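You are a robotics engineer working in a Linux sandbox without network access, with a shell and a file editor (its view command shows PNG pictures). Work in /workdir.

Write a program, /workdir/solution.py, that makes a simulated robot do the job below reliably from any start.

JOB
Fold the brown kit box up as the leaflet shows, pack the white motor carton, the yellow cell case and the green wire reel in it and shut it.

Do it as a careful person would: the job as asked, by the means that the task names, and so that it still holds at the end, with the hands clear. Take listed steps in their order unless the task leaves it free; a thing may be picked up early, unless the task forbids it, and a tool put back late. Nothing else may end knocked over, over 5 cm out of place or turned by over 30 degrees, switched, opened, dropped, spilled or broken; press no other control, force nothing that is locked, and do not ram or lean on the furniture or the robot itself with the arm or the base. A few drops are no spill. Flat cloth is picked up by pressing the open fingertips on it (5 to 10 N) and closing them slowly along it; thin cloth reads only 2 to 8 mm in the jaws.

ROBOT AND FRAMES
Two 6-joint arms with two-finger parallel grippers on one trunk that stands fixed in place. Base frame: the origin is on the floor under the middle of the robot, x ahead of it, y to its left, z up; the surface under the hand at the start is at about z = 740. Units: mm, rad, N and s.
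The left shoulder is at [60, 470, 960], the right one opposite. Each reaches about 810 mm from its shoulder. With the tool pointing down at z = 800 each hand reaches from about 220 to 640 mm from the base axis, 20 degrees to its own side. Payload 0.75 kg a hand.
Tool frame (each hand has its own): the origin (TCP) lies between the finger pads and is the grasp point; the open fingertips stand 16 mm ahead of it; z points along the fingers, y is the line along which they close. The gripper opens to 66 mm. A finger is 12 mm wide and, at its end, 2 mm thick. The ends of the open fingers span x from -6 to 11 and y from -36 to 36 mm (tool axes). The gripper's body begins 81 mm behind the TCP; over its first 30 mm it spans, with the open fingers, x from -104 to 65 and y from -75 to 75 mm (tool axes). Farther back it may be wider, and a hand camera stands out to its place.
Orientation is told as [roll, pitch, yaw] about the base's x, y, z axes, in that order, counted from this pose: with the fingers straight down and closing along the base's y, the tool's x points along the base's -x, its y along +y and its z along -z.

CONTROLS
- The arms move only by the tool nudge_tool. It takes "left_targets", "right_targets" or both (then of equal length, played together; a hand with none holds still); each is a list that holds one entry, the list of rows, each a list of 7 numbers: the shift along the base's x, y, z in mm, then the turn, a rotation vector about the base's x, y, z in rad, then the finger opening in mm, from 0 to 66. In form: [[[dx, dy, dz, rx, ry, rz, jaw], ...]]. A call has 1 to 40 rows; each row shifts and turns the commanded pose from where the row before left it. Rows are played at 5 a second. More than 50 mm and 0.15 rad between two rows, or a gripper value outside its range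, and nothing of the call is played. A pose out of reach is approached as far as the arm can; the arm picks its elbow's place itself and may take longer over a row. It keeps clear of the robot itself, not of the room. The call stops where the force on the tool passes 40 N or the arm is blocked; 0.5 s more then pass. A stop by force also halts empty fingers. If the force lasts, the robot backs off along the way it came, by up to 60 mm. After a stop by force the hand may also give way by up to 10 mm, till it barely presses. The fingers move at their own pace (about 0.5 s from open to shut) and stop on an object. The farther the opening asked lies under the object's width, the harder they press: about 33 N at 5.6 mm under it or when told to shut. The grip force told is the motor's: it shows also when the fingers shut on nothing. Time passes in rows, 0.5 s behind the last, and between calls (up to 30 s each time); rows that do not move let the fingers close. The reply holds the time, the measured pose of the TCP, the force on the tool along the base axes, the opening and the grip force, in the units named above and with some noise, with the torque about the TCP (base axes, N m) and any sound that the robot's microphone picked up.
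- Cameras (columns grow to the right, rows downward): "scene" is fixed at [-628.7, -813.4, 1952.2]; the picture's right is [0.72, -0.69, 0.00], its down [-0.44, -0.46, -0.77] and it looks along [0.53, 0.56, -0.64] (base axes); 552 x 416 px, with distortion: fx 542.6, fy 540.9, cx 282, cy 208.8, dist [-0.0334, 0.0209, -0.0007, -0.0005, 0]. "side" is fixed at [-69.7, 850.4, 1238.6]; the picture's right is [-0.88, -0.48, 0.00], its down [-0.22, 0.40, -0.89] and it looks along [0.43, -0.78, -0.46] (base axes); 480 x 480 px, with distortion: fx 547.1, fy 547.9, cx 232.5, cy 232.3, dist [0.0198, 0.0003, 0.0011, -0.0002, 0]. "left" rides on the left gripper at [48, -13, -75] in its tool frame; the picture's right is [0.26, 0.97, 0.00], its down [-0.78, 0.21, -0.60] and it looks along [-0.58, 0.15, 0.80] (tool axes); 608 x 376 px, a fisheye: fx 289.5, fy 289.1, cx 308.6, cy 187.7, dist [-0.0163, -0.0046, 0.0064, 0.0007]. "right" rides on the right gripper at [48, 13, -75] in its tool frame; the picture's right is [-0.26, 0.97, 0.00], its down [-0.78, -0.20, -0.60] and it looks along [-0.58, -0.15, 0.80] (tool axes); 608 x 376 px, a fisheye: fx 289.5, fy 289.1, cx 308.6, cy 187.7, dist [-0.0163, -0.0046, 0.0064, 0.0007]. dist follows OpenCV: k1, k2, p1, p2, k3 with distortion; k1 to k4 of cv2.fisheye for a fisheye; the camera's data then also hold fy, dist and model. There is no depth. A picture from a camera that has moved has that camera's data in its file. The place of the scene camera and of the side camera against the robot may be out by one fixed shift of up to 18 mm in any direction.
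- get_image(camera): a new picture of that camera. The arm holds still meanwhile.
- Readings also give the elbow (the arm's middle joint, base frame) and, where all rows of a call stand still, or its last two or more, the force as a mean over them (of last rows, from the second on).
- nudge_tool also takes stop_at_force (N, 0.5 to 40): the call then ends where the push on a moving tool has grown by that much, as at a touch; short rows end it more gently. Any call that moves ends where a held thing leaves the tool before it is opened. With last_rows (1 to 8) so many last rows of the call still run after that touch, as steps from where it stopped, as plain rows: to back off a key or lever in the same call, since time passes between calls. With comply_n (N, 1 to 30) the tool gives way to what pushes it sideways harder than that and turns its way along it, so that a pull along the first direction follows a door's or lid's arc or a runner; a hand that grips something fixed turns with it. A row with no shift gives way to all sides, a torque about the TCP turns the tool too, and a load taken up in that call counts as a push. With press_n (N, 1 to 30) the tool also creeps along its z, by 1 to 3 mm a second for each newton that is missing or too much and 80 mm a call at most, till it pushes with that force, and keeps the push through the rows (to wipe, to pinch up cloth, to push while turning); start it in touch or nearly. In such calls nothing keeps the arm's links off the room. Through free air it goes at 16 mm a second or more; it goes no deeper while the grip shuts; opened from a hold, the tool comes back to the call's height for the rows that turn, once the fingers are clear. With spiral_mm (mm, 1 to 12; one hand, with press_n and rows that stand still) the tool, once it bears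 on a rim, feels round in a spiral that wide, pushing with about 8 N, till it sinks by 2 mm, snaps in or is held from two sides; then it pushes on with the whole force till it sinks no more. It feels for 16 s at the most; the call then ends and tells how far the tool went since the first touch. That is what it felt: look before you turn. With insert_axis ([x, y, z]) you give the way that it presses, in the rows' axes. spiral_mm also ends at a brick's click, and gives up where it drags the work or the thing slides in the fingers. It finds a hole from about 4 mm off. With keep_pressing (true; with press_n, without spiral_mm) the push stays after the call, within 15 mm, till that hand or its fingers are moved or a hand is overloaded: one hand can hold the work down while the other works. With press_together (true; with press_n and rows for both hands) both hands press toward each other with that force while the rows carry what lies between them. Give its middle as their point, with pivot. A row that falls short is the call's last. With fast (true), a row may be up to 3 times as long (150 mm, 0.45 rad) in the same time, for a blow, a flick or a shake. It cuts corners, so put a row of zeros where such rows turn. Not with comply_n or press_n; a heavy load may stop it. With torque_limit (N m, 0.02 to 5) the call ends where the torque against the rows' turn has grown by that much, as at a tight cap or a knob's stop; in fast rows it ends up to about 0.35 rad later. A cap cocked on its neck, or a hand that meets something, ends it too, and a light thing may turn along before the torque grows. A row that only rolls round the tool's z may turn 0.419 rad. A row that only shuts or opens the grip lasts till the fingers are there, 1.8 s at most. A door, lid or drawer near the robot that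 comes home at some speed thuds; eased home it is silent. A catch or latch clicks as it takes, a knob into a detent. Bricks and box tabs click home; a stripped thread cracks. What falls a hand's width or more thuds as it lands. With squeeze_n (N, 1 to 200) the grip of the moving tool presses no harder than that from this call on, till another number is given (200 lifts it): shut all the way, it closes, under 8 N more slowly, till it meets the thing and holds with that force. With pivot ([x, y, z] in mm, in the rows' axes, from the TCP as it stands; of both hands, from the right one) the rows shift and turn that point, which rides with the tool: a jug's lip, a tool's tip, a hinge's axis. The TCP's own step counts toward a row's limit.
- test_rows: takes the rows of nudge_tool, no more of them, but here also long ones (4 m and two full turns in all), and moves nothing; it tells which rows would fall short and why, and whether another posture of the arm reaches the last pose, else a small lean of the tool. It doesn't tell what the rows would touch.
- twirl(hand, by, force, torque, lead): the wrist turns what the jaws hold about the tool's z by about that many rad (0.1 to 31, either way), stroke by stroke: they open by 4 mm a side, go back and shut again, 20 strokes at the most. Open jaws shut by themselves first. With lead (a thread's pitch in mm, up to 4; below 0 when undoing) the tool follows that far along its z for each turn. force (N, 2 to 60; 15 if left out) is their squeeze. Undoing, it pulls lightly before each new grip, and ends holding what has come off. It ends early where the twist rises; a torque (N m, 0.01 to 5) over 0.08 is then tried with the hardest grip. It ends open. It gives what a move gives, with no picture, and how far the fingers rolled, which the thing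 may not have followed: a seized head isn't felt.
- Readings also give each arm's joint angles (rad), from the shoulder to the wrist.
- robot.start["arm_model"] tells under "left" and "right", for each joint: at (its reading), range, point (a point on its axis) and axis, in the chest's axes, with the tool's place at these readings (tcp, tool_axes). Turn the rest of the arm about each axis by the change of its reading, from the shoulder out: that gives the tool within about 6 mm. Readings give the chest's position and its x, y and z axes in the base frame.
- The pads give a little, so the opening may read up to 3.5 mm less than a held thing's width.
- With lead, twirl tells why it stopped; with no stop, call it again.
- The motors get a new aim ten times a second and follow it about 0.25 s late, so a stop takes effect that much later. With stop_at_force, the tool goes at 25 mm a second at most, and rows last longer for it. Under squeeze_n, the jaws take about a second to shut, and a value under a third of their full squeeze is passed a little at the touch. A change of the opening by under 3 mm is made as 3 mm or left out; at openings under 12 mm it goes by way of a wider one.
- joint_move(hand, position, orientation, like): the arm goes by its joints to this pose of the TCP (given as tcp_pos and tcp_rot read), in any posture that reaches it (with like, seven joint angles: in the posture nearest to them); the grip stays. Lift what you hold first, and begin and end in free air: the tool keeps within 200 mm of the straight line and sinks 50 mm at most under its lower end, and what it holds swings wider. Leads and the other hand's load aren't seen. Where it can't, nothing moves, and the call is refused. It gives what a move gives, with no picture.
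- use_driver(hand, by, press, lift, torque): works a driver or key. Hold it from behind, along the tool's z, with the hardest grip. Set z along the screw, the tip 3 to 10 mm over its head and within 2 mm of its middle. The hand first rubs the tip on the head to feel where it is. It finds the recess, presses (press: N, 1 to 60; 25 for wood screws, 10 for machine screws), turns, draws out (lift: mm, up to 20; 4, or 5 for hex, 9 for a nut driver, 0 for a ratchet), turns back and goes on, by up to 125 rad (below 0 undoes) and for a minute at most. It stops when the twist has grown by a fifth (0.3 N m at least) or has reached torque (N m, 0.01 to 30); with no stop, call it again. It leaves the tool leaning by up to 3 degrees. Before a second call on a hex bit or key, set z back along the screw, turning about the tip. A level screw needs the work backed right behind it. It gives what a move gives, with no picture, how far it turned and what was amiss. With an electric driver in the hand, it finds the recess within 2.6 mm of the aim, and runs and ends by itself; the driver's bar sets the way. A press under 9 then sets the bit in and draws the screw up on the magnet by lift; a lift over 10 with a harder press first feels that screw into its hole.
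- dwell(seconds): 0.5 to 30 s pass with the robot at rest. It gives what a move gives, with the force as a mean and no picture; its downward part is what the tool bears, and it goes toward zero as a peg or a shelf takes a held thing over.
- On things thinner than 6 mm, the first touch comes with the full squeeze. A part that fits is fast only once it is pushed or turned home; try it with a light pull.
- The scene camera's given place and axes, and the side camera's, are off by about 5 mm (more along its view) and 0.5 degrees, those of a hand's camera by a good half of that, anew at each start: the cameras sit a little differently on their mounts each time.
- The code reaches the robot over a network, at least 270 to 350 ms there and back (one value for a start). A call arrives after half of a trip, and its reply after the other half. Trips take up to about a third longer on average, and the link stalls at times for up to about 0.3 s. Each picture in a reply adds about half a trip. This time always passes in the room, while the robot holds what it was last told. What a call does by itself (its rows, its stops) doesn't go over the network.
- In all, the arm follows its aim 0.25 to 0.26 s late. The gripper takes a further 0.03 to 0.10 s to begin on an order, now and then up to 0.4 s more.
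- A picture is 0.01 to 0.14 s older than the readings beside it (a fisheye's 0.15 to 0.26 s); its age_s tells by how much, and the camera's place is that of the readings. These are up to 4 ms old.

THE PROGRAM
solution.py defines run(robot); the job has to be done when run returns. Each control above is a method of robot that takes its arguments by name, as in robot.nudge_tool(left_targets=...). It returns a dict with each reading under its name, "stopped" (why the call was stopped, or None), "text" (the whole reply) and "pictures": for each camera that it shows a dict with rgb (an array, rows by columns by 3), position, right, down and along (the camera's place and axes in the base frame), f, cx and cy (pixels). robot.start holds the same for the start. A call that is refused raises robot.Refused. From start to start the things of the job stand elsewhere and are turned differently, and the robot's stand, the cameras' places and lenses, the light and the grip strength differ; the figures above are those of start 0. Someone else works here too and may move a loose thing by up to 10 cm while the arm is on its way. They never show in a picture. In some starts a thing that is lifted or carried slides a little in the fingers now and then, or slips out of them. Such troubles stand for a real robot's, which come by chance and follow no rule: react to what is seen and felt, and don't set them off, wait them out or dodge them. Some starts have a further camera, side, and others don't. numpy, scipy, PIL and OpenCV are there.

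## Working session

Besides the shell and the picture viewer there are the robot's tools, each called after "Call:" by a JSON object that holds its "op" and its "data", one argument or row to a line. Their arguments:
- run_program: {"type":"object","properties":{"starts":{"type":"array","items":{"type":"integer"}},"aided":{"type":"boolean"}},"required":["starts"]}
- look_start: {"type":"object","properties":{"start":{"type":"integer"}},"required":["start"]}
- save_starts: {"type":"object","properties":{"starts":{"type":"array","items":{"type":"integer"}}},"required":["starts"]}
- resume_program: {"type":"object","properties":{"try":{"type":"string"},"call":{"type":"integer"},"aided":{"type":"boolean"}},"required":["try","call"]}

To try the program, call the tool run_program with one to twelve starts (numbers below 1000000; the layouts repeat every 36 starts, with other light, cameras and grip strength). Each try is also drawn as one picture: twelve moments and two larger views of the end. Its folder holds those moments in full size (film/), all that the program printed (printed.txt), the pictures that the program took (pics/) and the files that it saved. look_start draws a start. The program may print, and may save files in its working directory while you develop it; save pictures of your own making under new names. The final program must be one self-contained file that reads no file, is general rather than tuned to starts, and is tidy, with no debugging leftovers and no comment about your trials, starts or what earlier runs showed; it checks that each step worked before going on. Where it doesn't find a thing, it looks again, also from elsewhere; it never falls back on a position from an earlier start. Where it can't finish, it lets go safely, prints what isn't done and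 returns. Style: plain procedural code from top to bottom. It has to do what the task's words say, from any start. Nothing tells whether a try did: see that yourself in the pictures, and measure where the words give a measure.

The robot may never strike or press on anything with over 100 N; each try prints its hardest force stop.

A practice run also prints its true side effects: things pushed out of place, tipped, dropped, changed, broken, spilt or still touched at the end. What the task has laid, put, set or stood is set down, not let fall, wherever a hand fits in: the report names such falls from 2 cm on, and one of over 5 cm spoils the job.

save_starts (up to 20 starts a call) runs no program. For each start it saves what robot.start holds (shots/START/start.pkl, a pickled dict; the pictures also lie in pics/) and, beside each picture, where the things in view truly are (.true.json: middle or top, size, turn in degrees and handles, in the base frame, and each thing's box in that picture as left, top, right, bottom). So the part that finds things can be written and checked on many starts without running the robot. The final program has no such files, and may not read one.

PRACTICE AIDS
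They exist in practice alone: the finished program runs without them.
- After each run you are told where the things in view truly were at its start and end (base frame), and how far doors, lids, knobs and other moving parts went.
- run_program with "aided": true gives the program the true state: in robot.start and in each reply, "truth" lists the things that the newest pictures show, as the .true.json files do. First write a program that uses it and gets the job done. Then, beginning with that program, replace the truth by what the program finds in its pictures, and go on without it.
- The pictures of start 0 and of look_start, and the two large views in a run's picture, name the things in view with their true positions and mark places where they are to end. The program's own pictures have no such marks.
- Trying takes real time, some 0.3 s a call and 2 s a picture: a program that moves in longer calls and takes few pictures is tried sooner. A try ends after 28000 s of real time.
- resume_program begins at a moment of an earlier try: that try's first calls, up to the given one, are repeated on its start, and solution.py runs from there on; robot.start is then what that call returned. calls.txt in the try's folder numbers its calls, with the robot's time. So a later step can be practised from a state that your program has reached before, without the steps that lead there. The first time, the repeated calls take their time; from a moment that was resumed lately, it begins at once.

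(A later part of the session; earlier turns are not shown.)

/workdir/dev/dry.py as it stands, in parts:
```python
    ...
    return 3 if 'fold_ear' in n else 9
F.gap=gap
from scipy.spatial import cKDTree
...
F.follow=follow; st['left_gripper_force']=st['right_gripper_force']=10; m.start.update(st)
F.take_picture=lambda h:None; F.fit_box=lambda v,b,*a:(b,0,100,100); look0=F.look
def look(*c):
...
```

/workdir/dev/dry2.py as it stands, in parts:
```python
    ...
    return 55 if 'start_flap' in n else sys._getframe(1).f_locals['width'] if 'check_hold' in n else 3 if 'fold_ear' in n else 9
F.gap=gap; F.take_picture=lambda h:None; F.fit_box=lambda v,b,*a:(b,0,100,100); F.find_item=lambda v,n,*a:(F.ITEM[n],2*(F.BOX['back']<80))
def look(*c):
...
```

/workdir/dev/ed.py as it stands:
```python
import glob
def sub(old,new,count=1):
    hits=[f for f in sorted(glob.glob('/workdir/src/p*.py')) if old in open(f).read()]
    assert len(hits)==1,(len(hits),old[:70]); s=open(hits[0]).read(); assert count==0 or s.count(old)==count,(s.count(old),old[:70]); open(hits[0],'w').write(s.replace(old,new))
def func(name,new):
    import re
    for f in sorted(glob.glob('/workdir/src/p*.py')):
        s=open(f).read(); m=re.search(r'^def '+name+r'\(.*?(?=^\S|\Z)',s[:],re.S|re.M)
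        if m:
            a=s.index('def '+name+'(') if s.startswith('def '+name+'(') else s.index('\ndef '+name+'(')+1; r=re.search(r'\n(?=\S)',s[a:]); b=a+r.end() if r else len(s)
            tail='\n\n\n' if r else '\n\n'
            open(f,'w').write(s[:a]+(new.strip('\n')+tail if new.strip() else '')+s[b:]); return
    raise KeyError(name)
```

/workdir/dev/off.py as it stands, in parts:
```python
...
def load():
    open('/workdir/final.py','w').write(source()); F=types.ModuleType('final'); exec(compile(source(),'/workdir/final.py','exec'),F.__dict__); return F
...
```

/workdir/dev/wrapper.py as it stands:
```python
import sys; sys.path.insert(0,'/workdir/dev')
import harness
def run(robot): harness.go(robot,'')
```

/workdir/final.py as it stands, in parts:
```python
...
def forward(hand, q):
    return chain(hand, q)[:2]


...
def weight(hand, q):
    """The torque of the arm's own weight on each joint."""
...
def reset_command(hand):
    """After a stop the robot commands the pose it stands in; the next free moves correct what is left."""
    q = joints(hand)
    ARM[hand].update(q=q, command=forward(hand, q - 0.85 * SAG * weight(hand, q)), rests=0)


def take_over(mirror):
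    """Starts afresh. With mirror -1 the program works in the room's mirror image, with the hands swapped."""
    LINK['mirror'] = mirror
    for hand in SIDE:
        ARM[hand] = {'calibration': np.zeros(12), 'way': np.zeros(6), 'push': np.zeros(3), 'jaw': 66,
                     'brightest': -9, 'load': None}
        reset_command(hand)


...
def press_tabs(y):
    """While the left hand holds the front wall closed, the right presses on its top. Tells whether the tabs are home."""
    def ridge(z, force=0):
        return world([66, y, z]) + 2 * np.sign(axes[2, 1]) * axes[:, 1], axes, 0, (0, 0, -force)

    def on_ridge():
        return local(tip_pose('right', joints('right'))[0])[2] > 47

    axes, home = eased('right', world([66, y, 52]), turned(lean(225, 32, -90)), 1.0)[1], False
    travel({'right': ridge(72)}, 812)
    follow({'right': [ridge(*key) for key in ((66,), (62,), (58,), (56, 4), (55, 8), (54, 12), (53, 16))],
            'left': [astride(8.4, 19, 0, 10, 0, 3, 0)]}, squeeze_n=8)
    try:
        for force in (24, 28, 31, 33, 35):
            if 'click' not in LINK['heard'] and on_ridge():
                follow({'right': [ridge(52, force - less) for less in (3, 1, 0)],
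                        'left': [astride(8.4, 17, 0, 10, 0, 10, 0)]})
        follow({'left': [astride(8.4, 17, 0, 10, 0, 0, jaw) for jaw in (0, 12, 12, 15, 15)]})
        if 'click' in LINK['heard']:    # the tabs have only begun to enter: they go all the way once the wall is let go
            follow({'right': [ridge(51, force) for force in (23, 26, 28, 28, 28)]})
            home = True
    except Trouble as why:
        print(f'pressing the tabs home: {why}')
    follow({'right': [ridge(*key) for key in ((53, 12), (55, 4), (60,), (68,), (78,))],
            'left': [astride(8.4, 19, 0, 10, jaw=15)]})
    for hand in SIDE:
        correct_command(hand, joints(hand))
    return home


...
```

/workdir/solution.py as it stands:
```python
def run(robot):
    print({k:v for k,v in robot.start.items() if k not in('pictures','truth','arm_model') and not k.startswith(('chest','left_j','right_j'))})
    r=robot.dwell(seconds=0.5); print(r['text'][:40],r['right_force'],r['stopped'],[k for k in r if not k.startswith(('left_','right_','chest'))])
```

```bash
cd /workdir; cat src/p7_pack.py
```

```text
# ---------------------------------------------------------------- the items

def spot_item(views, name):
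    place, score = max((find_item(view, name) for view in views), key=lambda found: found[1])
    if score > 1.5:
        ITEM[name] = place
    return score > 1.5


def search_item(name):
    """Looks over the table for an item from one place after another."""
    for x, y, toward, tilt in ((380, 380, 0, 0), (520, 380, 0, 18), (420, 400, 50, 10), (420, 200, 0, 5), (560, 250, -30, 25)):
        if spot_item(both_pictures({hand: (x, y * SIDE[hand]) for hand in SIDE}, toward, tilt, 360), name):
            return
    raise Trouble(f'the {name} was not found')


def grasp_plan(name, hand, place, goal, headings):
    """The hand's axes at an item and at its goal, with the least lean and twist that the arm takes at both."""
    towards = range(-180, 180, 15) if name == 'wire reel' else (place[2], place[2] + 180)
    for skew in ((0,), (-20, 20), (-40, 40)):
        plans = []
        for tilt, aside, toward, roll, final in product(range(0, 41, 8), skew, towards, (0, 180), headings):
            ends = ((np.r_[place[:2], TABLE + 9], lean(toward + aside, tilt, roll + aside)),
                    (goal, lean(final + aside, tilt, roll + aside)))
            if all(comfortable(hand, tip + [0, 0, rise], axes) for tip, axes in ends for rise in (0, 80)):
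                twists = [inverse(hand, tip - axes @ TIP, axes)[5] for tip, axes in ends]
                plans.append((tilt + 5 * np.abs(twists).sum(), len(plans), ends[0][1], ends[1][1]))
        if plans:
            return min(plans)[2:]
    raise Trouble(f'the {name} is out of reach')


def carry(name, goal, headings):
    """Looks at an item from close by, takes it across its width and sets it down with the fingertips at the goal."""
    width = ITEMS[name][1]
    hand = 'left' if ITEM[name][1] > 0 else 'right'
    for _ in range(5):
        here, (grip, final) = np.r_[ITEM[name][:2], TABLE + 9], grasp_plan(name, hand, ITEM[name], goal, headings)
        travel({hand: (*eased(hand, here + [0, 0, 70] - 30 * grip[:, 2], grip), 66), OTHER[hand]: post(OTHER[hand])})
        place, score = find_item(take_picture(hand), name, here[:2], 140)
        if score < 1.3:
            search_item(name)
            continue
        ITEM[name] = place
        if np.linalg.norm(place[:2] - here[:2]) < 15:
            break
    else:
        raise Trouble(f'the {name} was not seen from close by')
    here, (grip, final) = np.r_[ITEM[name][:2], TABLE + 9], grasp_plan(name, hand, ITEM[name], goal, headings)
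    travel({hand: (here + [0, 0, 50], grip, 66)}, TABLE + 59)
    follow({hand: [(here + [0, 0, z], grip, 66) for z in (35, 20, 8, 0, 0)] + [(here, grip, 0)] * 6}, squeeze_n=25)

    def check_hold():
        if not width - 8 < gap(hand) < width + 4:
            ARM[hand]['load'] = None
            raise Trouble(f'the {name} is not in the fingers')

    check_hold()
    ARM[hand]['load'] = here, grip
    follow({hand: [(here + [0, 0, z], grip, 0) for z in (3, 8, 14, 14)]})
    check_hold()
    travel({hand: (goal + [0, 0, 62], final, 0)}, TABLE + 74)
    check_hold()
    follow({hand: [(goal + [0, 0, z], final, 0) for z in (45, 25, 10, 3, 0)] + [(goal, final, 0, (0, 0, -3))] * 2})
    ARM[hand]['load'] = None
    follow({hand: [(goal + [0, 0, z], final, min(66, width + 9)) for z in (0, 0, 0, 12, 35, 60, 90)]}, squeeze_n=200)
    ITEM[name] = np.r_[goal[:2], np.degrees(np.arctan2(final[1, 1], final[0, 1])) + 90]


def in_the_way(place):
    """Whether an item here would meet the blank on its way to the work place, or a hand that folds it there."""
    def near(box, margin, front_margin):
        x, y, _ = local(np.r_[place[:2], TABLE], box)
        return np.hypot(max(abs(x) - 136, 0), max(y - 354, -196 - front_margin - y, 0)) < 43 + margin

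    return near(WORK, 30, 25) or any(near(box, 8, 0) for box in poses_between(BOX, WORK, 20) + [BOX, FRONT_WORK])


def free_spot(name, views):
    """The nearest place out of the way where the pictures show bare table."""
    def bare(spot):
        disc = table_points(spot[0] + np.arange(-56, 57, 8), spot[1] + np.arange(-56, 57, 8))
        disc = disc[np.linalg.norm(disc[..., :2] - spot, axis=-1) < 60]
        own = np.linalg.norm(disc[:, :2] - ITEM[name][:2], axis=1) < 70
        brown = np.max([sample(mask, project(view, disc)) for view, mask in zip(views, masks)], 0)
        return (own | (brown > 0.5)).all()

    side, masks = np.sign(ITEM[name][1]), [filtered(view)['brown'] for view in views]
    spots = [np.array([x, side * y], float) for x in range(300, 601, 15) for y in range(340, 561, 15)]
    for spot in sorted(spots, key=lambda spot: np.linalg.norm(spot - ITEM[name][:2])):
        apart = min(np.linalg.norm(spot - ITEM[other][:2]) for other in ITEMS if other != name)
        if apart > 105 and not any(in_the_way(spot + [0, dy]) for dy in (-12, 12)) and bare(spot):
            return spot
    raise Trouble(f'there is no free place for the {name}')


def clear_the_way(views):
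    for name in ITEMS:
        if not spot_item(views, name):
            search_item(name)
    for name in ITEMS:
        work(f'moving the {name} aside', lambda: not in_the_way(ITEM[name]),
             lambda attempt: carry(name, np.r_[free_spot(name, views), TABLE + 9], (-30, 0, 30)))


def unpacked():
    """The items that do not lie flat on the box's bottom, clear of its walls."""
    travel({'left': watching('left', world([0, 35, 0]), 0, -9, 340)})
    view, loose = take_picture('left'), []
    for name, (length, width, _) in ITEMS.items():
        place, score = find_item(view, name, world([0, 0, 0])[:2], 110, TABLE + 3)
        if score > 1.3:
            ITEM[name] = place
        c, s = np.abs(heading(place[2] - BOX['yaw']))
        size = np.array([width, width] if name == 'wire reel' else [length * c + width * s, length * s + width * c])
        if score <= 1.3 or (np.abs(local(np.r_[place[:2], TABLE])[:2] - [0, 7]) + size / 2 > 80).any():
            loose.append(name)
    return loose


def pack():
    boxes = sorted(list(ITEMS)[1:], key=lambda name: -ITEM[name][1])
    slots = dict(zip(['wire reel'] + boxes, ((0, 52, 12), (32, -21, 12), (-31, -21, 12))))
    loose = list(ITEMS)
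    for _ in range(8):
        try:
            bring_to(TRAY)
            carry(loose[0], world(slots[loose[0]]), (BOX['yaw'] - 90,))
        except Trouble as why:
            print(f'packing the {loose[0]}: {why}')
            let_go()
        look()
        loose = unpacked()
        if not loose:
            return travel({'left': post('left')})
    raise Trouble('not in the box: ' + ', '.join(loose))


# ---------------------------------------------------------------- shutting

def lower_lid():
    """Each hand forks a wing: the rear fingertip carries the lid over while the front one folds the wing in."""
    def fork(hand, back, lid, along, outside, x, toward, tilt, roll, squeeze=0):
        """The rear fingertip so far along the lid, outside it and to the side, the hand leaning in from its own side."""
        s = SIDE[hand]
        axes = turn('x', max(lid, 27) - 35) @ lean(90 + s * toward, tilt, s * roll)
        return pose(on_lid(back, lid, along, outside) + [s * x, 0, 0] + 30 * s * axes[:, 1], axes, 60, (-s * squeeze, 0, 0))

    def both(keys, steps):
        follow({hand: [fork(hand, *key) for key in between(keys, steps)] for hand in SIDE}, squeeze_n=200)

    back, lid = BOX['back'] - 2, min(BOX['lid'] - 2, 30)
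    for hand in SIDE:
        travel({hand: fork(hand, back, lid, 135, 13, 120, 82, 63, -94)}, 900)
    both([(back, lid, 135, 13, 120, 82, 63, -94), (back, lid, 135, 13, 70, 82, 63, -94), (58, 22, 125, 13, 70, 94, 49, -88),
          (75, 25, 108, 6, 68, 108, 41, -86), (86, 26, 94, 3, 64, 108, 41, -72), (90, 27, 90, 3, 58, 108, 41, -68)], 4)
    both([(90, 27, 90, 3, x, 108, 41, -68, squeeze) for x, squeeze in ((58, 0), (46, 1), (34, 3))], 4)
    both([(90, lid, 90, 3, 34, 108, 41, -68, 3) for lid in (27, 56)], 12)
    BOX.update(back=90, lid=71)
    both([(90, 56, 90, 3, 34, 108, 41, -68), (90, 56, 90, 3, 50, 108, 41, -66), (90, 63, 102, 3, 54, 108, 41, -52),
          (90, 72, 115, 3, 54, 108, 41, -42), (90, 72, 115, 12, 62, 108, 41, -42), (90, 72, 115, 55, 85, 108, 41, -42)], 4)


def tuck_flap():
    """With one fingertip on the lid, the other pad steers the flap in behind the front wall; then it presses shut."""
    def at(lid, outside=0, clear=0, force=0):
        _, y, z = on_lid(90, lid, 173)
        z += 4.8 + clear - (64.5 - outside) / np.tan(np.radians(lid))
        return pose([42, y + 31.5 - outside, z], lean(180, 42), 66, (0, 0, -force))

    lid = min(BOX['lid'], 73)
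    travel({'left': at(lid, 22, 35)}, 900)
    follow({'left': [at(lid, *key) for key in between([(22, 35), (20, 3), (5, 3), (-3, 2)], 3)]
            + [at(angle, -3, 0, 2) for angle in (73, 73, 74, 75, 76, 77, 78, 79, 80, 80)]
            + [at(angle, outside, 0, 3) for angle, outside in ((82, 0), (84, 3), (86, 4), (88, 4), (90, 4))]
            + [at(90, 4, 0, force) for force in (5, 7, 7, 7)]})
    BOX['lid'] = 89
    lift('left', 70)


def press_shut():
    """Presses the lid and then the front wall's top down; tells whether the lid lay as low as a shut one does."""
    def at(z, share=0):
        return world([40, y, z]), axes, 0, (0, 0, -force * share)

    axes, heights = eased('left', world([40, -86, 35]), turned(lean(180, 25, -90)))[1], []
    for y, force in ((-62, 9), (-86, 24)):
        travel({'left': at(80)}, TABLE + 85)
        follow({'left': [at(70), at(62), at(56), at(54, 0.3), at(53, 0.6), at(53, 0.8)] + [at(53, 1)] * 3}, squeeze_n=200)
        heights.append(local(tip_pose('left', joints('left'))[0])[2])
        follow({'left': [at(53, 0.5), at(54), at(62), at(80)]})
    return heights[0] < 58
```

```bash
cd /workdir/dev; cat > /tmp/e.py <<'E'
from ed import *
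sub("ARM[hand].update(q=q, command=forward(hand, q - 0.85 * SAG * weight(hand, q)), rests=0)",
    "ARM[hand].update(q=q, command=forward(hand, q - 0.85 * SAG * weight(hand, q)), push=np.zeros(3), rests=0)")
sub("""        ARM[hand] = {'calibration': np.zeros(12), 'way': np.zeros(6), 'push': np.zeros(3), 'jaw': 66,
                     'brightest': -9, 'load': None}""","""        ARM[hand] = {'calibration': np.zeros(12), 'way': np.zeros(6), 'jaw': 66, 'brightest': -9, 'load': None}""")
E
PYTHONPATH=. python /tmp/e.py; python -c "import off; off.load()"
cat > /tmp/c.py <<'E'
import pickle,glob,numpy as np,collections
D=collections.defaultdict(list)
for f in sorted(glob.glob('/workdir/runs/10[2-6]_start*/rec.pkl')):
    try: rec=pickle.load(open(f,'rb'))
    except Exception as e: continue
    for x in rec:
        if x['kind']!='move' or x['r']['stopped']: continue
        m=x['st']['mirror']
        for h in ('left','right'):
            p=x['st']['ARM'][h]['push'][2]; real=h if m>0 else {'left':'right','right':'left'}[h]
            if p<-18: D[x['at'].split(':')[0],h,round(p)].append((x['r'][real+'_force'][2],f.split('/')[3],x['n']))
for k,v in sorted(D.items()):
    v.sort(); print(k,len(v),[a for a in v[:3]],np.median([a[0] for a in v]),v[-1][0])
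E
python /tmp/c.py; ls /workdir/runs | tail -30
```

```text
('bend_flap', 'left', -20) 101 [(18.9, '106_start22', 493), (19.0, '106_start22', 495), (19.6, '106_start30', 140)] 22.5 27.0
('bend_flap', 'right', -20) 40 [(19.9, '106_start35', 289), (20.0, '106_start29', 339), (20.2, '106_start29', 337)] 23.35 27.1
('let_go', 'right', -35) 15 [(-0.1, '106_start28', 451), (0.1, '106_start28', 493), (0.2, '106_start28', 613)] 1.0 4.1
('let_go', 'right', -20) 4 [(24.7, '106_start22', 154), (25.3, '106_start29', 260), (25.4, '106_start29', 310)] 25.35 26.2
('pin', 'left', -20) 78 [(16.5, '106_start16', 467), (16.5, '106_start27', 409), (16.9, '106_start22', 480)] 22.55 26.5
('pin', 'right', -20) 42 [(17.5, '106_start28', 626), (17.8, '106_start35', 276), (18.0, '106_start28', 584)] 20.450000000000003 24.0
('pinch_wall', 'right', -20) 28 [(18.6, '106_start35', 435), (19.2, '106_start29', 483), (19.3, '106_start28', 590)] 22.3 24.5
('press_shut', 'left', -24) 6 [(22.4, '106_start33', 670), (22.6, '106_start34', 631), (22.9, '106_start16', 701)] 23.9 26.0
('press_tabs', 'right', -35) 32 [(-0.9, '106_start28', 610), (0.2, '106_start31', 528), (0.2, '106_start35', 543)] 3.4 39.8
('press_tabs', 'right', -33) 32 [(3.8, '106_start28', 664), (33.5, '106_start28', 402), (33.6, '106_start35', 451)] 36.55 40.2
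('press_tabs', 'right', -31) 55 [(30.8, '106_start28', 354), (30.8, '106_start35', 449), (31.4, '106_start29', 565)] 34.5 37.1
('press_tabs', 'right', -28) 57 [(26.6, '106_start34', 317), (26.9, '106_start31', 386), (27.1, '106_start28', 440)] 31.3 37.2
('press_tabs', 'right', -24) 52 [(20.6, '102_start16', 338), (22.4, '106_start35', 587), (23.4, '106_start34', 315)] 25.9 30.5
('roll_front', 'right', -20) 67 [(17.7, '106_start28', 628), (18.4, '106_start29', 607), (18.6, '106_start35', 433)] 21.9 25.2
('start_flap', 'left', -20) 159 [(17.3, '106_start27', 411), (17.5, '106_start22', 482), (18.0, '106_start22', 485)] 23.1 28.2
('start_flap', 'right', -20) 121 [(17.5, '106_start29', 326), (17.7, '106_start29', 329), (18.3, '106_start29', 464)] 22.7 28.0
('trial', 'left', -20) 239 [(18.8, '104_start21', 126), (19.1, '104_start21', 124), (19.4, '104_start21', 242)] 22.4 28.6
099_start5
100_start16
101_start16
101_start19
101_start20
101_start21
101_start22
101_start23
101_start24
101_start25
101_start26
101_start47
102_start16
103_start16
104_start21
105_start21
106_start16
106_start22
106_start27
106_start28
106_start29
106_start30
106_start31
106_start32
106_start33
106_start34
106_start35
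107_start28
108_start28
109_start29
```

```bash
cd /workdir/dev; cat > /tmp/e.py <<'E'
from ed import *
sub("for force in (24, 28, 31, 33, 35):","for force in (24, 28, 31, 33):")
E
PYTHONPATH=. python /tmp/e.py; python -c "import off; off.load()"; cd ..; cp dev/wrapper.py solution.py; python dev/dry.py 2>&1 | tail -15; (while true; do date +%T; free -m | sed -n 2p; sleep 30; done > /tmp/mem.txt 2>&1 &) ; echo started
```

```text
folding the side+ panel: the robot has eased off
let_go 1343 ['box 3 left rail front ear-', 'low 3 left rail']
Traceback (most recent call last):
  File "/workdir/dev/dry.py", line 39, in <module>
    F.LINK['seen']=dict(F.BOX); F.look(); F.fold_tray(); F.crease_lid(); F.pack(); F.shut(); print('ok',m.n,'calls',round(m.t))
                                          ~~~~~~~~~~~^^
  File "/workdir/final.py", line 1392, in fold_tray
    fold_flap(WORK, name, 89, 84)
    ~~~~~~~~~^^^^^^^^^^^^^^^^^^^^
  File "/workdir/final.py", line 1387, in fold_flap
    work(f'folding the {name} panel', lambda: BOX[name] > least, step, [name] + ears, 12)
    ~~~~^^^^^^^^^^^^^^^^^^^^^^^^^^^^^^^^^^^^^^^^^^^^^^^^^^^^^^^^^^^^^^^^^^^^^^^^^^^^^^^^^
  File "/workdir/final.py", line 1360, in work
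    raise Trouble(f'{what} did not work')
final.Trouble: folding the side+ panel did not work
started
```

```bash
cd /workdir; sed -i 's/^F.gap=gap$/F.gap=gap; F.has_eased_off=lambda:False/' dev/dry.py; sed -i 's/^F.gap=gap; F.take_picture/F.has_eased_off=lambda:False; F.filtered=lambda v:v; F.gap=gap; F.take_picture/' dev/dry2.py; sed -i 's/^F.take_picture=lambda h:None; F.fit_box/F.filtered=lambda v:v; F.take_picture=lambda h:None; F.fit_box/' dev/dry.py; python dev/dry.py 2>&1 | tail -25 | cut -c1-150
```

```text
press_tabs 1020 ['aim hands 20 eye f-']
work 1358 ['aim hands 19 eye f-']
start_flap 923 ['aim hands 19 d405 wrist']
bend_flap 965 ['aim hands 19 d405 rail']
bend_flap 972 ['aim hands 20 d405 rail']
raise_lid 1119 ['aim hands 20 rail f-']
ok 219 calls 569
```

Call:
{"op": "run_program", "data": {
  "starts": [28,29,31,32,35,0,1,2,3,4],
  "aided": true
}}

```text
start 28: the program crashed; ended at 4 s after 4 calls; force stops 0; side effects: none; picture: runs/110_start28/film.png
truly, at the start (base frame, mm): brown kit box middle [487.0, 108.0, 741.0], turned -174.0 degrees; white motor carton middle [480.0, 397.0, 755.0], turned 179.0 degrees; brown kit box inside top [487.0, 106.0, 743.0], turned -174.0 degrees; yellow cell case middle [549.0, -291.0, 751.0], turned 93.0 degrees; green wire reel middle [377.0, 510.0, 754.0], turned -12.0 degrees; brown kit box right back ear middle [387.0, -18.0, 741.0], turned to 0.0 degrees (shut 90.0, open 0.0); brown kit box right lid wing middle [408.0, -131.0, 741.0], turned to 0.0 degrees (shut 90.0, open 0.0); brown kit box right side middle [376.0, 97.0, 741.0], turned to 0.0 degrees (shut 90.0, open 0.0); brown kit box back wall middle [498.0, -8.0, 741.0], turned to -0.0 degrees (shut 90.0, open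 0.0); brown kit box lid middle [509.0, -118.0, 741.0], turned to 0.0 degrees (shut 90.0, open 0.0); brown kit box inner wall middle [470.0, 279.0, 741.0], turned to 0.0 degrees (shut 90.0, open 0.0); brown kit box wall top middle [473.0, 252.0, 741.0], turned to -0.0 degrees (shut 90.0, open 0.0); brown kit box front wall middle [475.0, 224.0, 741.0], turned to -0.0 degrees (shut 90.0, open 0.0); brown kit box right front ear middle [365.0, 214.0, 741.0], turned to -0.0 degrees (shut 90.0, open 0.0); brown kit box left back ear middle [608.0, 4.0, 741.0], turned to 0.0 degrees (shut 90.0, open 0.0); brown kit box lid flap middle [519.0, -224.0, 741.0], turned to 0.0 degrees (shut 90.0, open 0.0)
truly, at the end (base frame, mm): brown kit box middle [487.0, 108.0, 741.0], turned -174.0 degrees; white motor carton middle [480.0, 397.0, 755.0], turned 179.0 degrees; brown kit box inside top [487.0, 106.0, 743.0], turned -174.0 degrees; yellow cell case middle [549.0, -291.0, 751.0], turned 93.0 degrees; green wire reel middle [377.0, 510.0, 754.0], turned -12.0 degrees; brown kit box right front ear middle [365.0, 214.0, 741.0], turned to -0.0 degrees (shut 90.0, open 0.0); brown kit box right lid wing middle [408.0, -131.0, 741.0], turned to 0.0 degrees (shut 90.0, open 0.0); brown kit box right side middle [376.0, 97.0, 741.0], turned to 0.0 degrees (shut 90.0, open 0.0); brown kit box right back ear middle [387.0, -18.0, 741.0], turned to 0.0 degrees (shut 90.0, open 0.0); brown kit box front wall middle [475.0, 224.0, 741.0], turned to -0.0 degrees (shut 90.0, open 0.0); brown kit box wall top middle [473.0, 252.0, 741.0], turned to -0.0 degrees (shut 90.0, open 0.0); brown kit box lid middle [509.0, -118.0, 741.0], turned to 0.0 degrees (shut 90.0, open 0.0); brown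 kit box inner wall middle [470.0, 279.0, 741.0], turned to 0.0 degrees (shut 90.0, open 0.0); brown kit box lid flap middle [519.0, -224.0, 741.0], turned to 0.0 degrees (shut 90.0, open 0.0); brown kit box back wall middle [498.0, -8.0, 741.0], turned to -0.0 degrees (shut 90.0, open 0.0); brown kit box left front ear middle [586.0, 236.0, 741.0], turned to -0.0 degrees (shut 90.0, open 0.0)
truly, parts that move: brown kit box right back ear turns from 90 (shut) to 0 (open) degrees: 0 at the start, 0 to 0 on the way, 0 at the end; brown kit box right lid wing turns from 90 (shut) to 0 (open) degrees: 0 at the start, 0 to 0 on the way, 0 at the end; brown kit box right side turns from 90 (shut) to 0 (open) degrees: 0 at the start, 0 to 0 on the way, 0 at the end; brown kit box back wall turns from 90 (shut) to 0 (open) degrees: -0 at the start, -0 to -0 on the way, -0 at the end; brown kit box lid turns from 90 (shut) to 0 (open) degrees: 0 at the start, 0 to 0 on the way, 0 at the end; brown kit box inner wall turns from 90 (shut) to 0 (open) degrees: 0 at the start, 0 to 0 on the way, 0 at the end; brown kit box wall top turns from 90 (shut) to 0 (open) degrees: -0 at the start, -0 to -0 on the way, -0 at the end; brown kit box front wall turns from 90 (shut) to 0 (open) degrees: -0 at the start, -0 to -0 on the way, -0 at the end
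Traceback (most recent call last):
  File "/workdir/dev/harness.py", line 101, in go
    else: F.run(P)
          ~~~~~^^^
  File "/workdir/final.py", line 1430, in run
    clear_the_way(calibrate())
                  ~~~~~~~~~^^
  File "/workdir/final.py", line 743, in calibrate
    travel({OTHER[hand]: watching(OTHER[hand], (420, -400 * s), 0, 10, 330)})
    ~~~~~~^^^^^^^^^^^^^^^^^^^^^^^^^^^^^^^^^^^^^^^^^^^^^^^^^^^^^^^^^^^^^^^^^^^
  File "/workdir/final.py", line 280, in travel
    paths, before = {}, {hand: joints(hand) for hand in goals}
                               ~~~~~~^^^^^^
  File "/workdir/final.py", line 161, in joints
    return np.delete(np.array(LINK['reply'][real(hand) + '_joint angles'], float), 2)
                              ~~~~~~~~~~~~~^^^^^^^^^^^^^^^^^^^^^^^^^^^^^^
KeyError: 'right_joint angles'

During handling of the above exception, another exception occurred:

Traceback (most recent call last):
  File "solution.py", line 3, in run
    def run(robot): harness.go(robot,'')
                    ~~~~~~~~~~^^^^^^^^^^
  File "/workdir/dev/harness.py", line 104, in go
    finally: log('wall',round(time.time()-T0),'t',F.LINK['reply']['t']); pickle.dump(H['rec'],open('rec.pkl','wb'))
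                                                  ~~~~~~~~~~~~~~~^^^^^
KeyError: 't'

start 29: the program crashed; ended at 4 s after 4 calls; force stops 0; side effects: none; picture: runs/110_start29/film.png
truly, at the start (base frame, mm): brown kit box middle [417.0, 89.0, 741.0], turned 173.0 degrees; white motor carton middle [519.0, 348.0, 755.0], turned 30.0 degrees; brown kit box inside top [417.0, 88.0, 743.0], turned 173.0 degrees; yellow cell case middle [530.0, -331.0, 751.0], turned 33.0 degrees; green wire reel middle [314.0, 385.0, 754.0], turned -99.0 degrees; brown kit box back wall middle [403.0, -26.0, 741.0], turned to -0.0 degrees (shut 90.0, open 0.0); brown kit box right back ear middle [293.0, -12.0, 741.0], turned to 0.0 degrees (shut 90.0, open 0.0); brown kit box lid middle [389.0, -136.0, 741.0], turned to 0.0 degrees (shut 90.0, open 0.0); brown kit box right lid wing middle [288.0, -127.0, 741.0], turned to 0.0 degrees (shut 90.0, open 0.0); brown kit box right side middle [307.0, 103.0, 741.0], turned to 0.0 degrees (shut 90.0, open 0.0); brown kit box left back ear middle [513.0, -39.0, 741.0], turned to 0.0 degrees (shut 90.0, open 0.0); brown kit box left lid wing middle [489.0, -152.0, 741.0], turned to 0.0 degrees (shut 90.0, open 0.0); brown kit box inner wall middle [438.0, 260.0, 741.0], turned to 0.0 degrees (shut 90.0, open 0.0); brown kit box wall top middle [435.0, 232.0, 741.0], turned to -0.0 degrees (shut 90.0, open 0.0); brown kit box front wall middle [431.0, 205.0, 741.0], turned to -0.0 degrees (shut 90.0, open 0.0); brown kit box right front ear middle [321.0, 220.0, 741.0], turned to -0.0 degrees (shut 90.0, open 0.0)
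truly, at the end (base frame, mm): brown kit box middle [417.0, 89.0, 741.0], turned 173.0 degrees; white motor carton middle [519.0, 348.0, 755.0], turned 30.0 degrees; brown kit box inside top [417.0, 88.0, 743.0], turned 173.0 degrees; yellow cell case middle [530.0, -331.0, 751.0], turned 33.0 degrees; green wire reel middle [314.0, 385.0, 754.0], turned -99.0 degrees; brown kit box right lid wing middle [288.0, -127.0, 741.0], turned to 0.0 degrees (shut 90.0, open 0.0); brown kit box right front ear middle [321.0, 220.0, 741.0], turned to -0.0 degrees (shut 90.0, open 0.0); brown kit box lid middle [389.0, -136.0, 741.0], turned to 0.0 degrees (shut 90.0, open 0.0); brown kit box right side middle [307.0, 103.0, 741.0], turned to 0.0 degrees (shut 90.0, open 0.0); brown kit box lid flap middle [376.0, -242.0, 741.0], turned to 0.0 degrees (shut 90.0, open 0.0); brown kit box front wall middle [431.0, 205.0, 741.0], turned to -0.0 degrees (shut 90.0, open 0.0); brown kit box wall top middle [435.0, 232.0, 741.0], turned to -0.0 degrees (shut 90.0, open 0.0); brown kit box inner wall middle [438.0, 260.0, 741.0], turned to 0.0 degrees (shut 90.0, open 0.0); brown kit box right back ear middle [293.0, -12.0, 741.0], turned to 0.0 degrees (shut 90.0, open 0.0); brown kit box back wall middle [403.0, -26.0, 741.0], turned to -0.0 degrees (shut 90.0, open 0.0); brown kit box left lid wing middle [489.0, -152.0, 741.0], turned to 0.0 degrees (shut 90.0, open 0.0)
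truly, parts that move: brown kit box back wall turns from 90 (shut) to 0 (open) degrees: -0 at the start, -0 to -0 on the way, -0 at the end; brown kit box right back ear turns from 90 (shut) to 0 (open) degrees: 0 at the start, 0 to 0 on the way, 0 at the end; brown kit box lid turns from 90 (shut) to 0 (open) degrees: 0 at the start, 0 to 0 on the way, 0 at the end; brown kit box right lid wing turns from 90 (shut) to 0 (open) degrees: 0 at the start, 0 to 0 on the way, 0 at the end; brown kit box right side turns from 90 (shut) to 0 (open) degrees: 0 at the start, 0 to 0 on the way, 0 at the end; brown kit box left back ear turns from 90 (shut) to 0 (open) degrees: 0 at the start, 0 to 0 on the way, 0 at the end; brown kit box left lid wing turns from 90 (shut) to 0 (open) degrees: 0 at the start, 0 to 0 on the way, 0 at the end; brown kit box inner wall turns from 90 (shut) to 0 (open) degrees: 0 at the start, 0 to 0 on the way, 0 at the end
Traceback (most recent call last):
  File "/workdir/dev/harness.py", line 101, in go
    else: F.run(P)
          ~~~~~^^^
  File "/workdir/final.py", line 1430, in run
    clear_the_way(calibrate())
                  ~~~~~~~~~^^
  File "/workdir/final.py", line 743, in calibrate
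    travel({OTHER[hand]: watching(OTHER[hand], (420, -400 * s), 0, 10, 330)})
    ~~~~~~^^^^^^^^^^^^^^^^^^^^^^^^^^^^^^^^^^^^^^^^^^^^^^^^^^^^^^^^^^^^^^^^^^^
  File "/workdir/final.py", line 280, in travel
    paths, before = {}, {hand: joints(hand) for hand in goals}
                               ~~~~~~^^^^^^
  File "/workdir/final.py", line 161, in joints
    return np.delete(np.array(LINK['reply'][real(hand) + '_joint angles'], float), 2)
                              ~~~~~~~~~~~~~^^^^^^^^^^^^^^^^^^^^^^^^^^^^^^
KeyError: 'right_joint angles'

During handling of the above exception, another exception occurred:

Traceback (most recent call last):
  File "solution.py", line 3, in run
    def run(robot): harness.go(robot,'')
                    ~~~~~~~~~~^^^^^^^^^^
  File "/workdir/dev/harness.py", line 104, in go
    finally: log('wall',round(time.time()-T0),'t',F.LINK['reply']['t']); pickle.dump(H['rec'],open('rec.pkl','wb'))
                                                  ~~~~~~~~~~~~~~~^^^^^
KeyError: 't'

start 31: the program crashed; ended at 4 s after 4 calls; force stops 0; side effects: none; picture: runs/110_start31/film.png
truly, at the start (base frame, mm): brown kit box middle [478.0, 182.0, 741.0], turned 170.0 degrees; white motor carton middle [304.0, 385.0, 755.0], turned 124.0 degrees; brown kit box inside top [478.0, 180.0, 743.0], turned 170.0 degrees; yellow cell case middle [337.0, -300.0, 751.0], turned -7.0 degrees; green wire reel middle [394.0, 448.0, 754.0], turned -178.0 degrees; brown kit box right lid wing middle [337.0, -26.0, 741.0], turned to 0.0 degrees (shut 90.0, open 0.0); brown kit box right back ear middle [348.0, 88.0, 741.0], turned to 0.0 degrees (shut 90.0, open 0.0); brown kit box lid middle [437.0, -42.0, 741.0], turned to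 0.0 degrees (shut 90.0, open 0.0); brown kit box back wall middle [457.0, 68.0, 741.0], turned to -0.0 degrees (shut 90.0, open 0.0); brown kit box right side middle [369.0, 202.0, 741.0], turned to 0.0 degrees (shut 90.0, open 0.0); brown kit box lid flap middle [417.0, -146.0, 741.0], turned to 0.0 degrees (shut 90.0, open 0.0); brown kit box left lid wing middle [536.0, -63.0, 741.0], turned to 0.0 degrees (shut 90.0, open 0.0); brown kit box right front ear middle [390.0, 318.0, 741.0], turned to -0.0 degrees (shut 90.0, open 0.0); brown kit box left back ear middle [566.0, 48.0, 741.0], turned to 0.0 degrees (shut 90.0, open 0.0); brown kit box inner wall middle [509.0, 351.0, 741.0], turned to 0.0 degrees (shut 90.0, open 0.0); brown kit box wall top middle [504.0, 324.0, 741.0], turned to -0.0 degrees (shut 90.0, open 0.0)
truly, at the end (base frame, mm): brown kit box middle [478.0, 182.0, 741.0], turned 170.0 degrees; white motor carton middle [304.0, 385.0, 755.0], turned 124.0 degrees; brown kit box inside top [478.0, 180.0, 743.0], turned 170.0 degrees; yellow cell case middle [337.0, -300.0, 751.0], turned -7.0 degrees; green wire reel middle [394.0, 448.0, 754.0], turned -178.0 degrees; brown kit box right side middle [369.0, 202.0, 741.0], turned to 0.0 degrees (shut 90.0, open 0.0); brown kit box right back ear middle [348.0, 88.0, 741.0], turned to 0.0 degrees (shut 90.0, open 0.0); brown kit box lid flap middle [417.0, -146.0, 741.0], turned to 0.0 degrees (shut 90.0, open 0.0); brown kit box right lid wing middle [337.0, -26.0, 741.0], turned to 0.0 degrees (shut 90.0, open 0.0); brown kit box back wall middle [457.0, 68.0, 741.0], turned to -0.0 degrees (shut 90.0, open 0.0); brown kit box lid middle [437.0, -42.0, 741.0], turned to 0.0 degrees (shut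 90.0, open 0.0); brown kit box right front ear middle [390.0, 318.0, 741.0], turned to -0.0 degrees (shut 90.0, open 0.0); brown kit box front wall middle [499.0, 296.0, 741.0], turned to -0.0 degrees (shut 90.0, open 0.0); brown kit box left lid wing middle [536.0, -63.0, 741.0], turned to 0.0 degrees (shut 90.0, open 0.0); brown kit box wall top middle [504.0, 324.0, 741.0], turned to -0.0 degrees (shut 90.0, open 0.0); brown kit box left side middle [587.0, 162.0, 741.0], turned to 0.0 degrees (shut 90.0, open 0.0)
truly, parts that move: brown kit box right lid wing turns from 90 (shut) to 0 (open) degrees: 0 at the start, 0 to 0 on the way, 0 at the end; brown kit box right back ear turns from 90 (shut) to 0 (open) degrees: 0 at the start, 0 to 0 on the way, 0 at the end; brown kit box lid turns from 90 (shut) to 0 (open) degrees: 0 at the start, 0 to 0 on the way, 0 at the end; brown kit box back wall turns from 90 (shut) to 0 (open) degrees: -0 at the start, -0 to -0 on the way, -0 at the end; brown kit box right side turns from 90 (shut) to 0 (open) degrees: 0 at the start, 0 to 0 on the way, 0 at the end; brown kit box lid flap turns from 90 (shut) to 0 (open) degrees: 0 at the start, 0 to 0 on the way, 0 at the end; brown kit box left lid wing turns from 90 (shut) to 0 (open) degrees: 0 at the start, 0 to 0 on the way, 0 at the end; brown kit box right front ear turns from 90 (shut) to 0 (open) degrees: -0 at the start, -0 to -0 on the way, -0 at the end
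Traceback (most recent call last):
  File "/workdir/dev/harness.py", line 101, in go
    else: F.run(P)
          ~~~~~^^^
  File "/workdir/final.py", line 1430, in run
    clear_the_way(calibrate())
                  ~~~~~~~~~^^
  File "/workdir/final.py", line 743, in calibrate
    travel({OTHER[hand]: watching(OTHER[hand], (420, -400 * s), 0, 10, 330)})
    ~~~~~~^^^^^^^^^^^^^^^^^^^^^^^^^^^^^^^^^^^^^^^^^^^^^^^^^^^^^^^^^^^^^^^^^^^
  File "/workdir/final.py", line 280, in travel
    paths, before = {}, {hand: joints(hand) for hand in goals}
                               ~~~~~~^^^^^^
  File "/workdir/final.py", line 161, in joints
    return np.delete(np.array(LINK['reply'][real(hand) + '_joint angles'], float), 2)
                              ~~~~~~~~~~~~~^^^^^^^^^^^^^^^^^^^^^^^^^^^^^^
KeyError: 'right_joint angles'

During handling of the above exception, another exception occurred:

Traceback (most recent call last):
  File "solution.py", line 3, in run
    def run(robot): harness.go(robot,'')
                    ~~~~~~~~~~^^^^^^^^^^
  File "/workdir/dev/harness.py", line 104, in go
    finally: log('wall',round(time.time()-T0),'t',F.LINK['reply']['t']); pickle.dump(H['rec'],open('rec.pkl','wb'))
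                                                  ~~~~~~~~~~~~~~~^^^^^
KeyError: 't'

start 32: the program crashed; ended at 4 s after 4 calls; force stops 0; side effects: none; picture: runs/110_start32/film.png
truly, at the start (base frame, mm): brown kit box middle [326.0, 74.0, 741.0], turned -168.0 degrees; white motor carton middle [499.0, 311.0, 755.0], turned -75.0 degrees; brown kit box inside top [326.0, 72.0, 743.0], turned -168.0 degrees; yellow cell case middle [384.0, -451.0, 751.0], turned 110.0 degrees; green wire reel middle [309.0, 411.0, 754.0], turned 113.0 degrees; brown kit box inner wall middle [291.0, 242.0, 741.0], turned to 0.0 degrees (shut 90.0, open 0.0); brown kit box wall top middle [297.0, 215.0, 741.0], turned to -0.0 degrees (shut 90.0, open 0.0); brown kit box left front ear middle [411.0, 211.0, 741.0], turned to -0.0 degrees (shut 90.0, open 0.0); brown kit box front wall middle [302.0, 188.0, 741.0], turned to -0.0 degrees (shut 90.0, open 0.0); brown kit box right back ear middle [240.0, -62.0, 741.0], turned to 0.0 degrees (shut 90.0, open 0.0); brown kit box right front ear middle [193.0, 167.0, 741.0], turned to -0.0 degrees (shut 90.0, open 0.0); brown kit box back wall middle [349.0, -40.0, 741.0], turned to -0.0 degrees (shut 90.0, open 0.0); brown kit box right lid wing middle [273.0, -172.0, 741.0], turned to 0.0 degrees (shut 90.0, open 0.0); brown kit box left side middle [435.0, 96.0, 741.0], turned to 0.0 degrees (shut 90.0, open 0.0); brown kit box lid middle [371.0, -149.0, 741.0], turned to 0.0 degrees (shut 90.0, open 0.0); brown kit box right side middle [217.0, 51.0, 741.0], turned to 0.0 degrees (shut 90.0, open 0.0)
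truly, at the end (base frame, mm): brown kit box middle [326.0, 74.0, 741.0], turned -168.0 degrees; white motor carton middle [499.0, 311.0, 755.0], turned -75.0 degrees; brown kit box inside top [326.0, 72.0, 743.0], turned -168.0 degrees; yellow cell case middle [384.0, -451.0, 751.0], turned 110.0 degrees; green wire reel middle [309.0, 411.0, 754.0], turned 113.0 degrees; brown kit box front wall middle [302.0, 188.0, 741.0], turned to -0.0 degrees (shut 90.0, open 0.0); brown kit box right lid wing middle [273.0, -172.0, 741.0], turned to 0.0 degrees (shut 90.0, open 0.0); brown kit box wall top middle [297.0, 215.0, 741.0], turned to -0.0 degrees (shut 90.0, open 0.0); brown kit box lid middle [371.0, -149.0, 741.0], turned to 0.0 degrees (shut 90.0, open 0.0); brown kit box inner wall middle [291.0, 242.0, 741.0], turned to 0.0 degrees (shut 90.0, open 0.0); brown kit box left front ear middle [411.0, 211.0, 741.0], turned to -0.0 degrees (shut 90.0, open 0.0); brown kit box lid flap middle [392.0, -253.0, 741.0], turned to 0.0 degrees (shut 90.0, open 0.0); brown kit box right front ear middle [193.0, 167.0, 741.0], turned to -0.0 degrees (shut 90.0, open 0.0); brown kit box back wall middle [349.0, -40.0, 741.0], turned to -0.0 degrees (shut 90.0, open 0.0); brown kit box left side middle [435.0, 96.0, 741.0], turned to 0.0 degrees (shut 90.0, open 0.0); brown kit box right back ear middle [240.0, -62.0, 741.0], turned to 0.0 degrees (shut 90.0, open 0.0)
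truly, parts that move: brown kit box inner wall turns from 90 (shut) to 0 (open) degrees: 0 at the start, 0 to 0 on the way, 0 at the end; brown kit box wall top turns from 90 (shut) to 0 (open) degrees: -0 at the start, -0 to -0 on the way, -0 at the end; brown kit box left front ear turns from 90 (shut) to 0 (open) degrees: -0 at the start, -0 to -0 on the way, -0 at the end; brown kit box front wall turns from 90 (shut) to 0 (open) degrees: -0 at the start, -0 to -0 on the way, -0 at the end; brown kit box right back ear turns from 90 (shut) to 0 (open) degrees: 0 at the start, 0 to 0 on the way, 0 at the end; brown kit box right front ear turns from 90 (shut) to 0 (open) degrees: -0 at the start, -0 to -0 on the way, -0 at the end; brown kit box back wall turns from 90 (shut) to 0 (open) degrees: -0 at the start, -0 to -0 on the way, -0 at the end; brown kit box right lid wing turns from 90 (shut) to 0 (open) degrees: 0 at the start, 0 to 0 on the way, 0 at the end
Traceback (most recent call last):
  File "/workdir/dev/harness.py", line 101, in go
    else: F.run(P)
          ~~~~~^^^
  File "/workdir/final.py", line 1430, in run
    clear_the_way(calibrate())
                  ~~~~~~~~~^^
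  File "/workdir/final.py", line 743, in calibrate
    travel({OTHER[hand]: watching(OTHER[hand], (420, -400 * s), 0, 10, 330)})
    ~~~~~~^^^^^^^^^^^^^^^^^^^^^^^^^^^^^^^^^^^^^^^^^^^^^^^^^^^^^^^^^^^^^^^^^^^
  File "/workdir/final.py", line 280, in travel
    paths, before = {}, {hand: joints(hand) for hand in goals}
                               ~~~~~~^^^^^^
  File "/workdir/final.py", line 161, in joints
    return np.delete(np.array(LINK['reply'][real(hand) + '_joint angles'], float), 2)
                              ~~~~~~~~~~~~~^^^^^^^^^^^^^^^^^^^^^^^^^^^^^^
KeyError: 'right_joint angles'

During handling of the above exception, another exception occurred:

Traceback (most recent call last):
  File "solution.py", line 3, in run
    def run(robot): harness.go(robot,'')
                    ~~~~~~~~~~^^^^^^^^^^
  File "/workdir/dev/harness.py", line 104, in go
    finally: log('wall',round(time.time()-T0),'t',F.LINK['reply']['t']); pickle.dump(H['rec'],open('rec.pkl','wb'))
                                                  ~~~~~~~~~~~~~~~^^^^^
KeyError: 't'

start 35: the program crashed; ended at 4 s after 4 calls; force stops 0; side effects: none; picture: runs/110_start35/film.png
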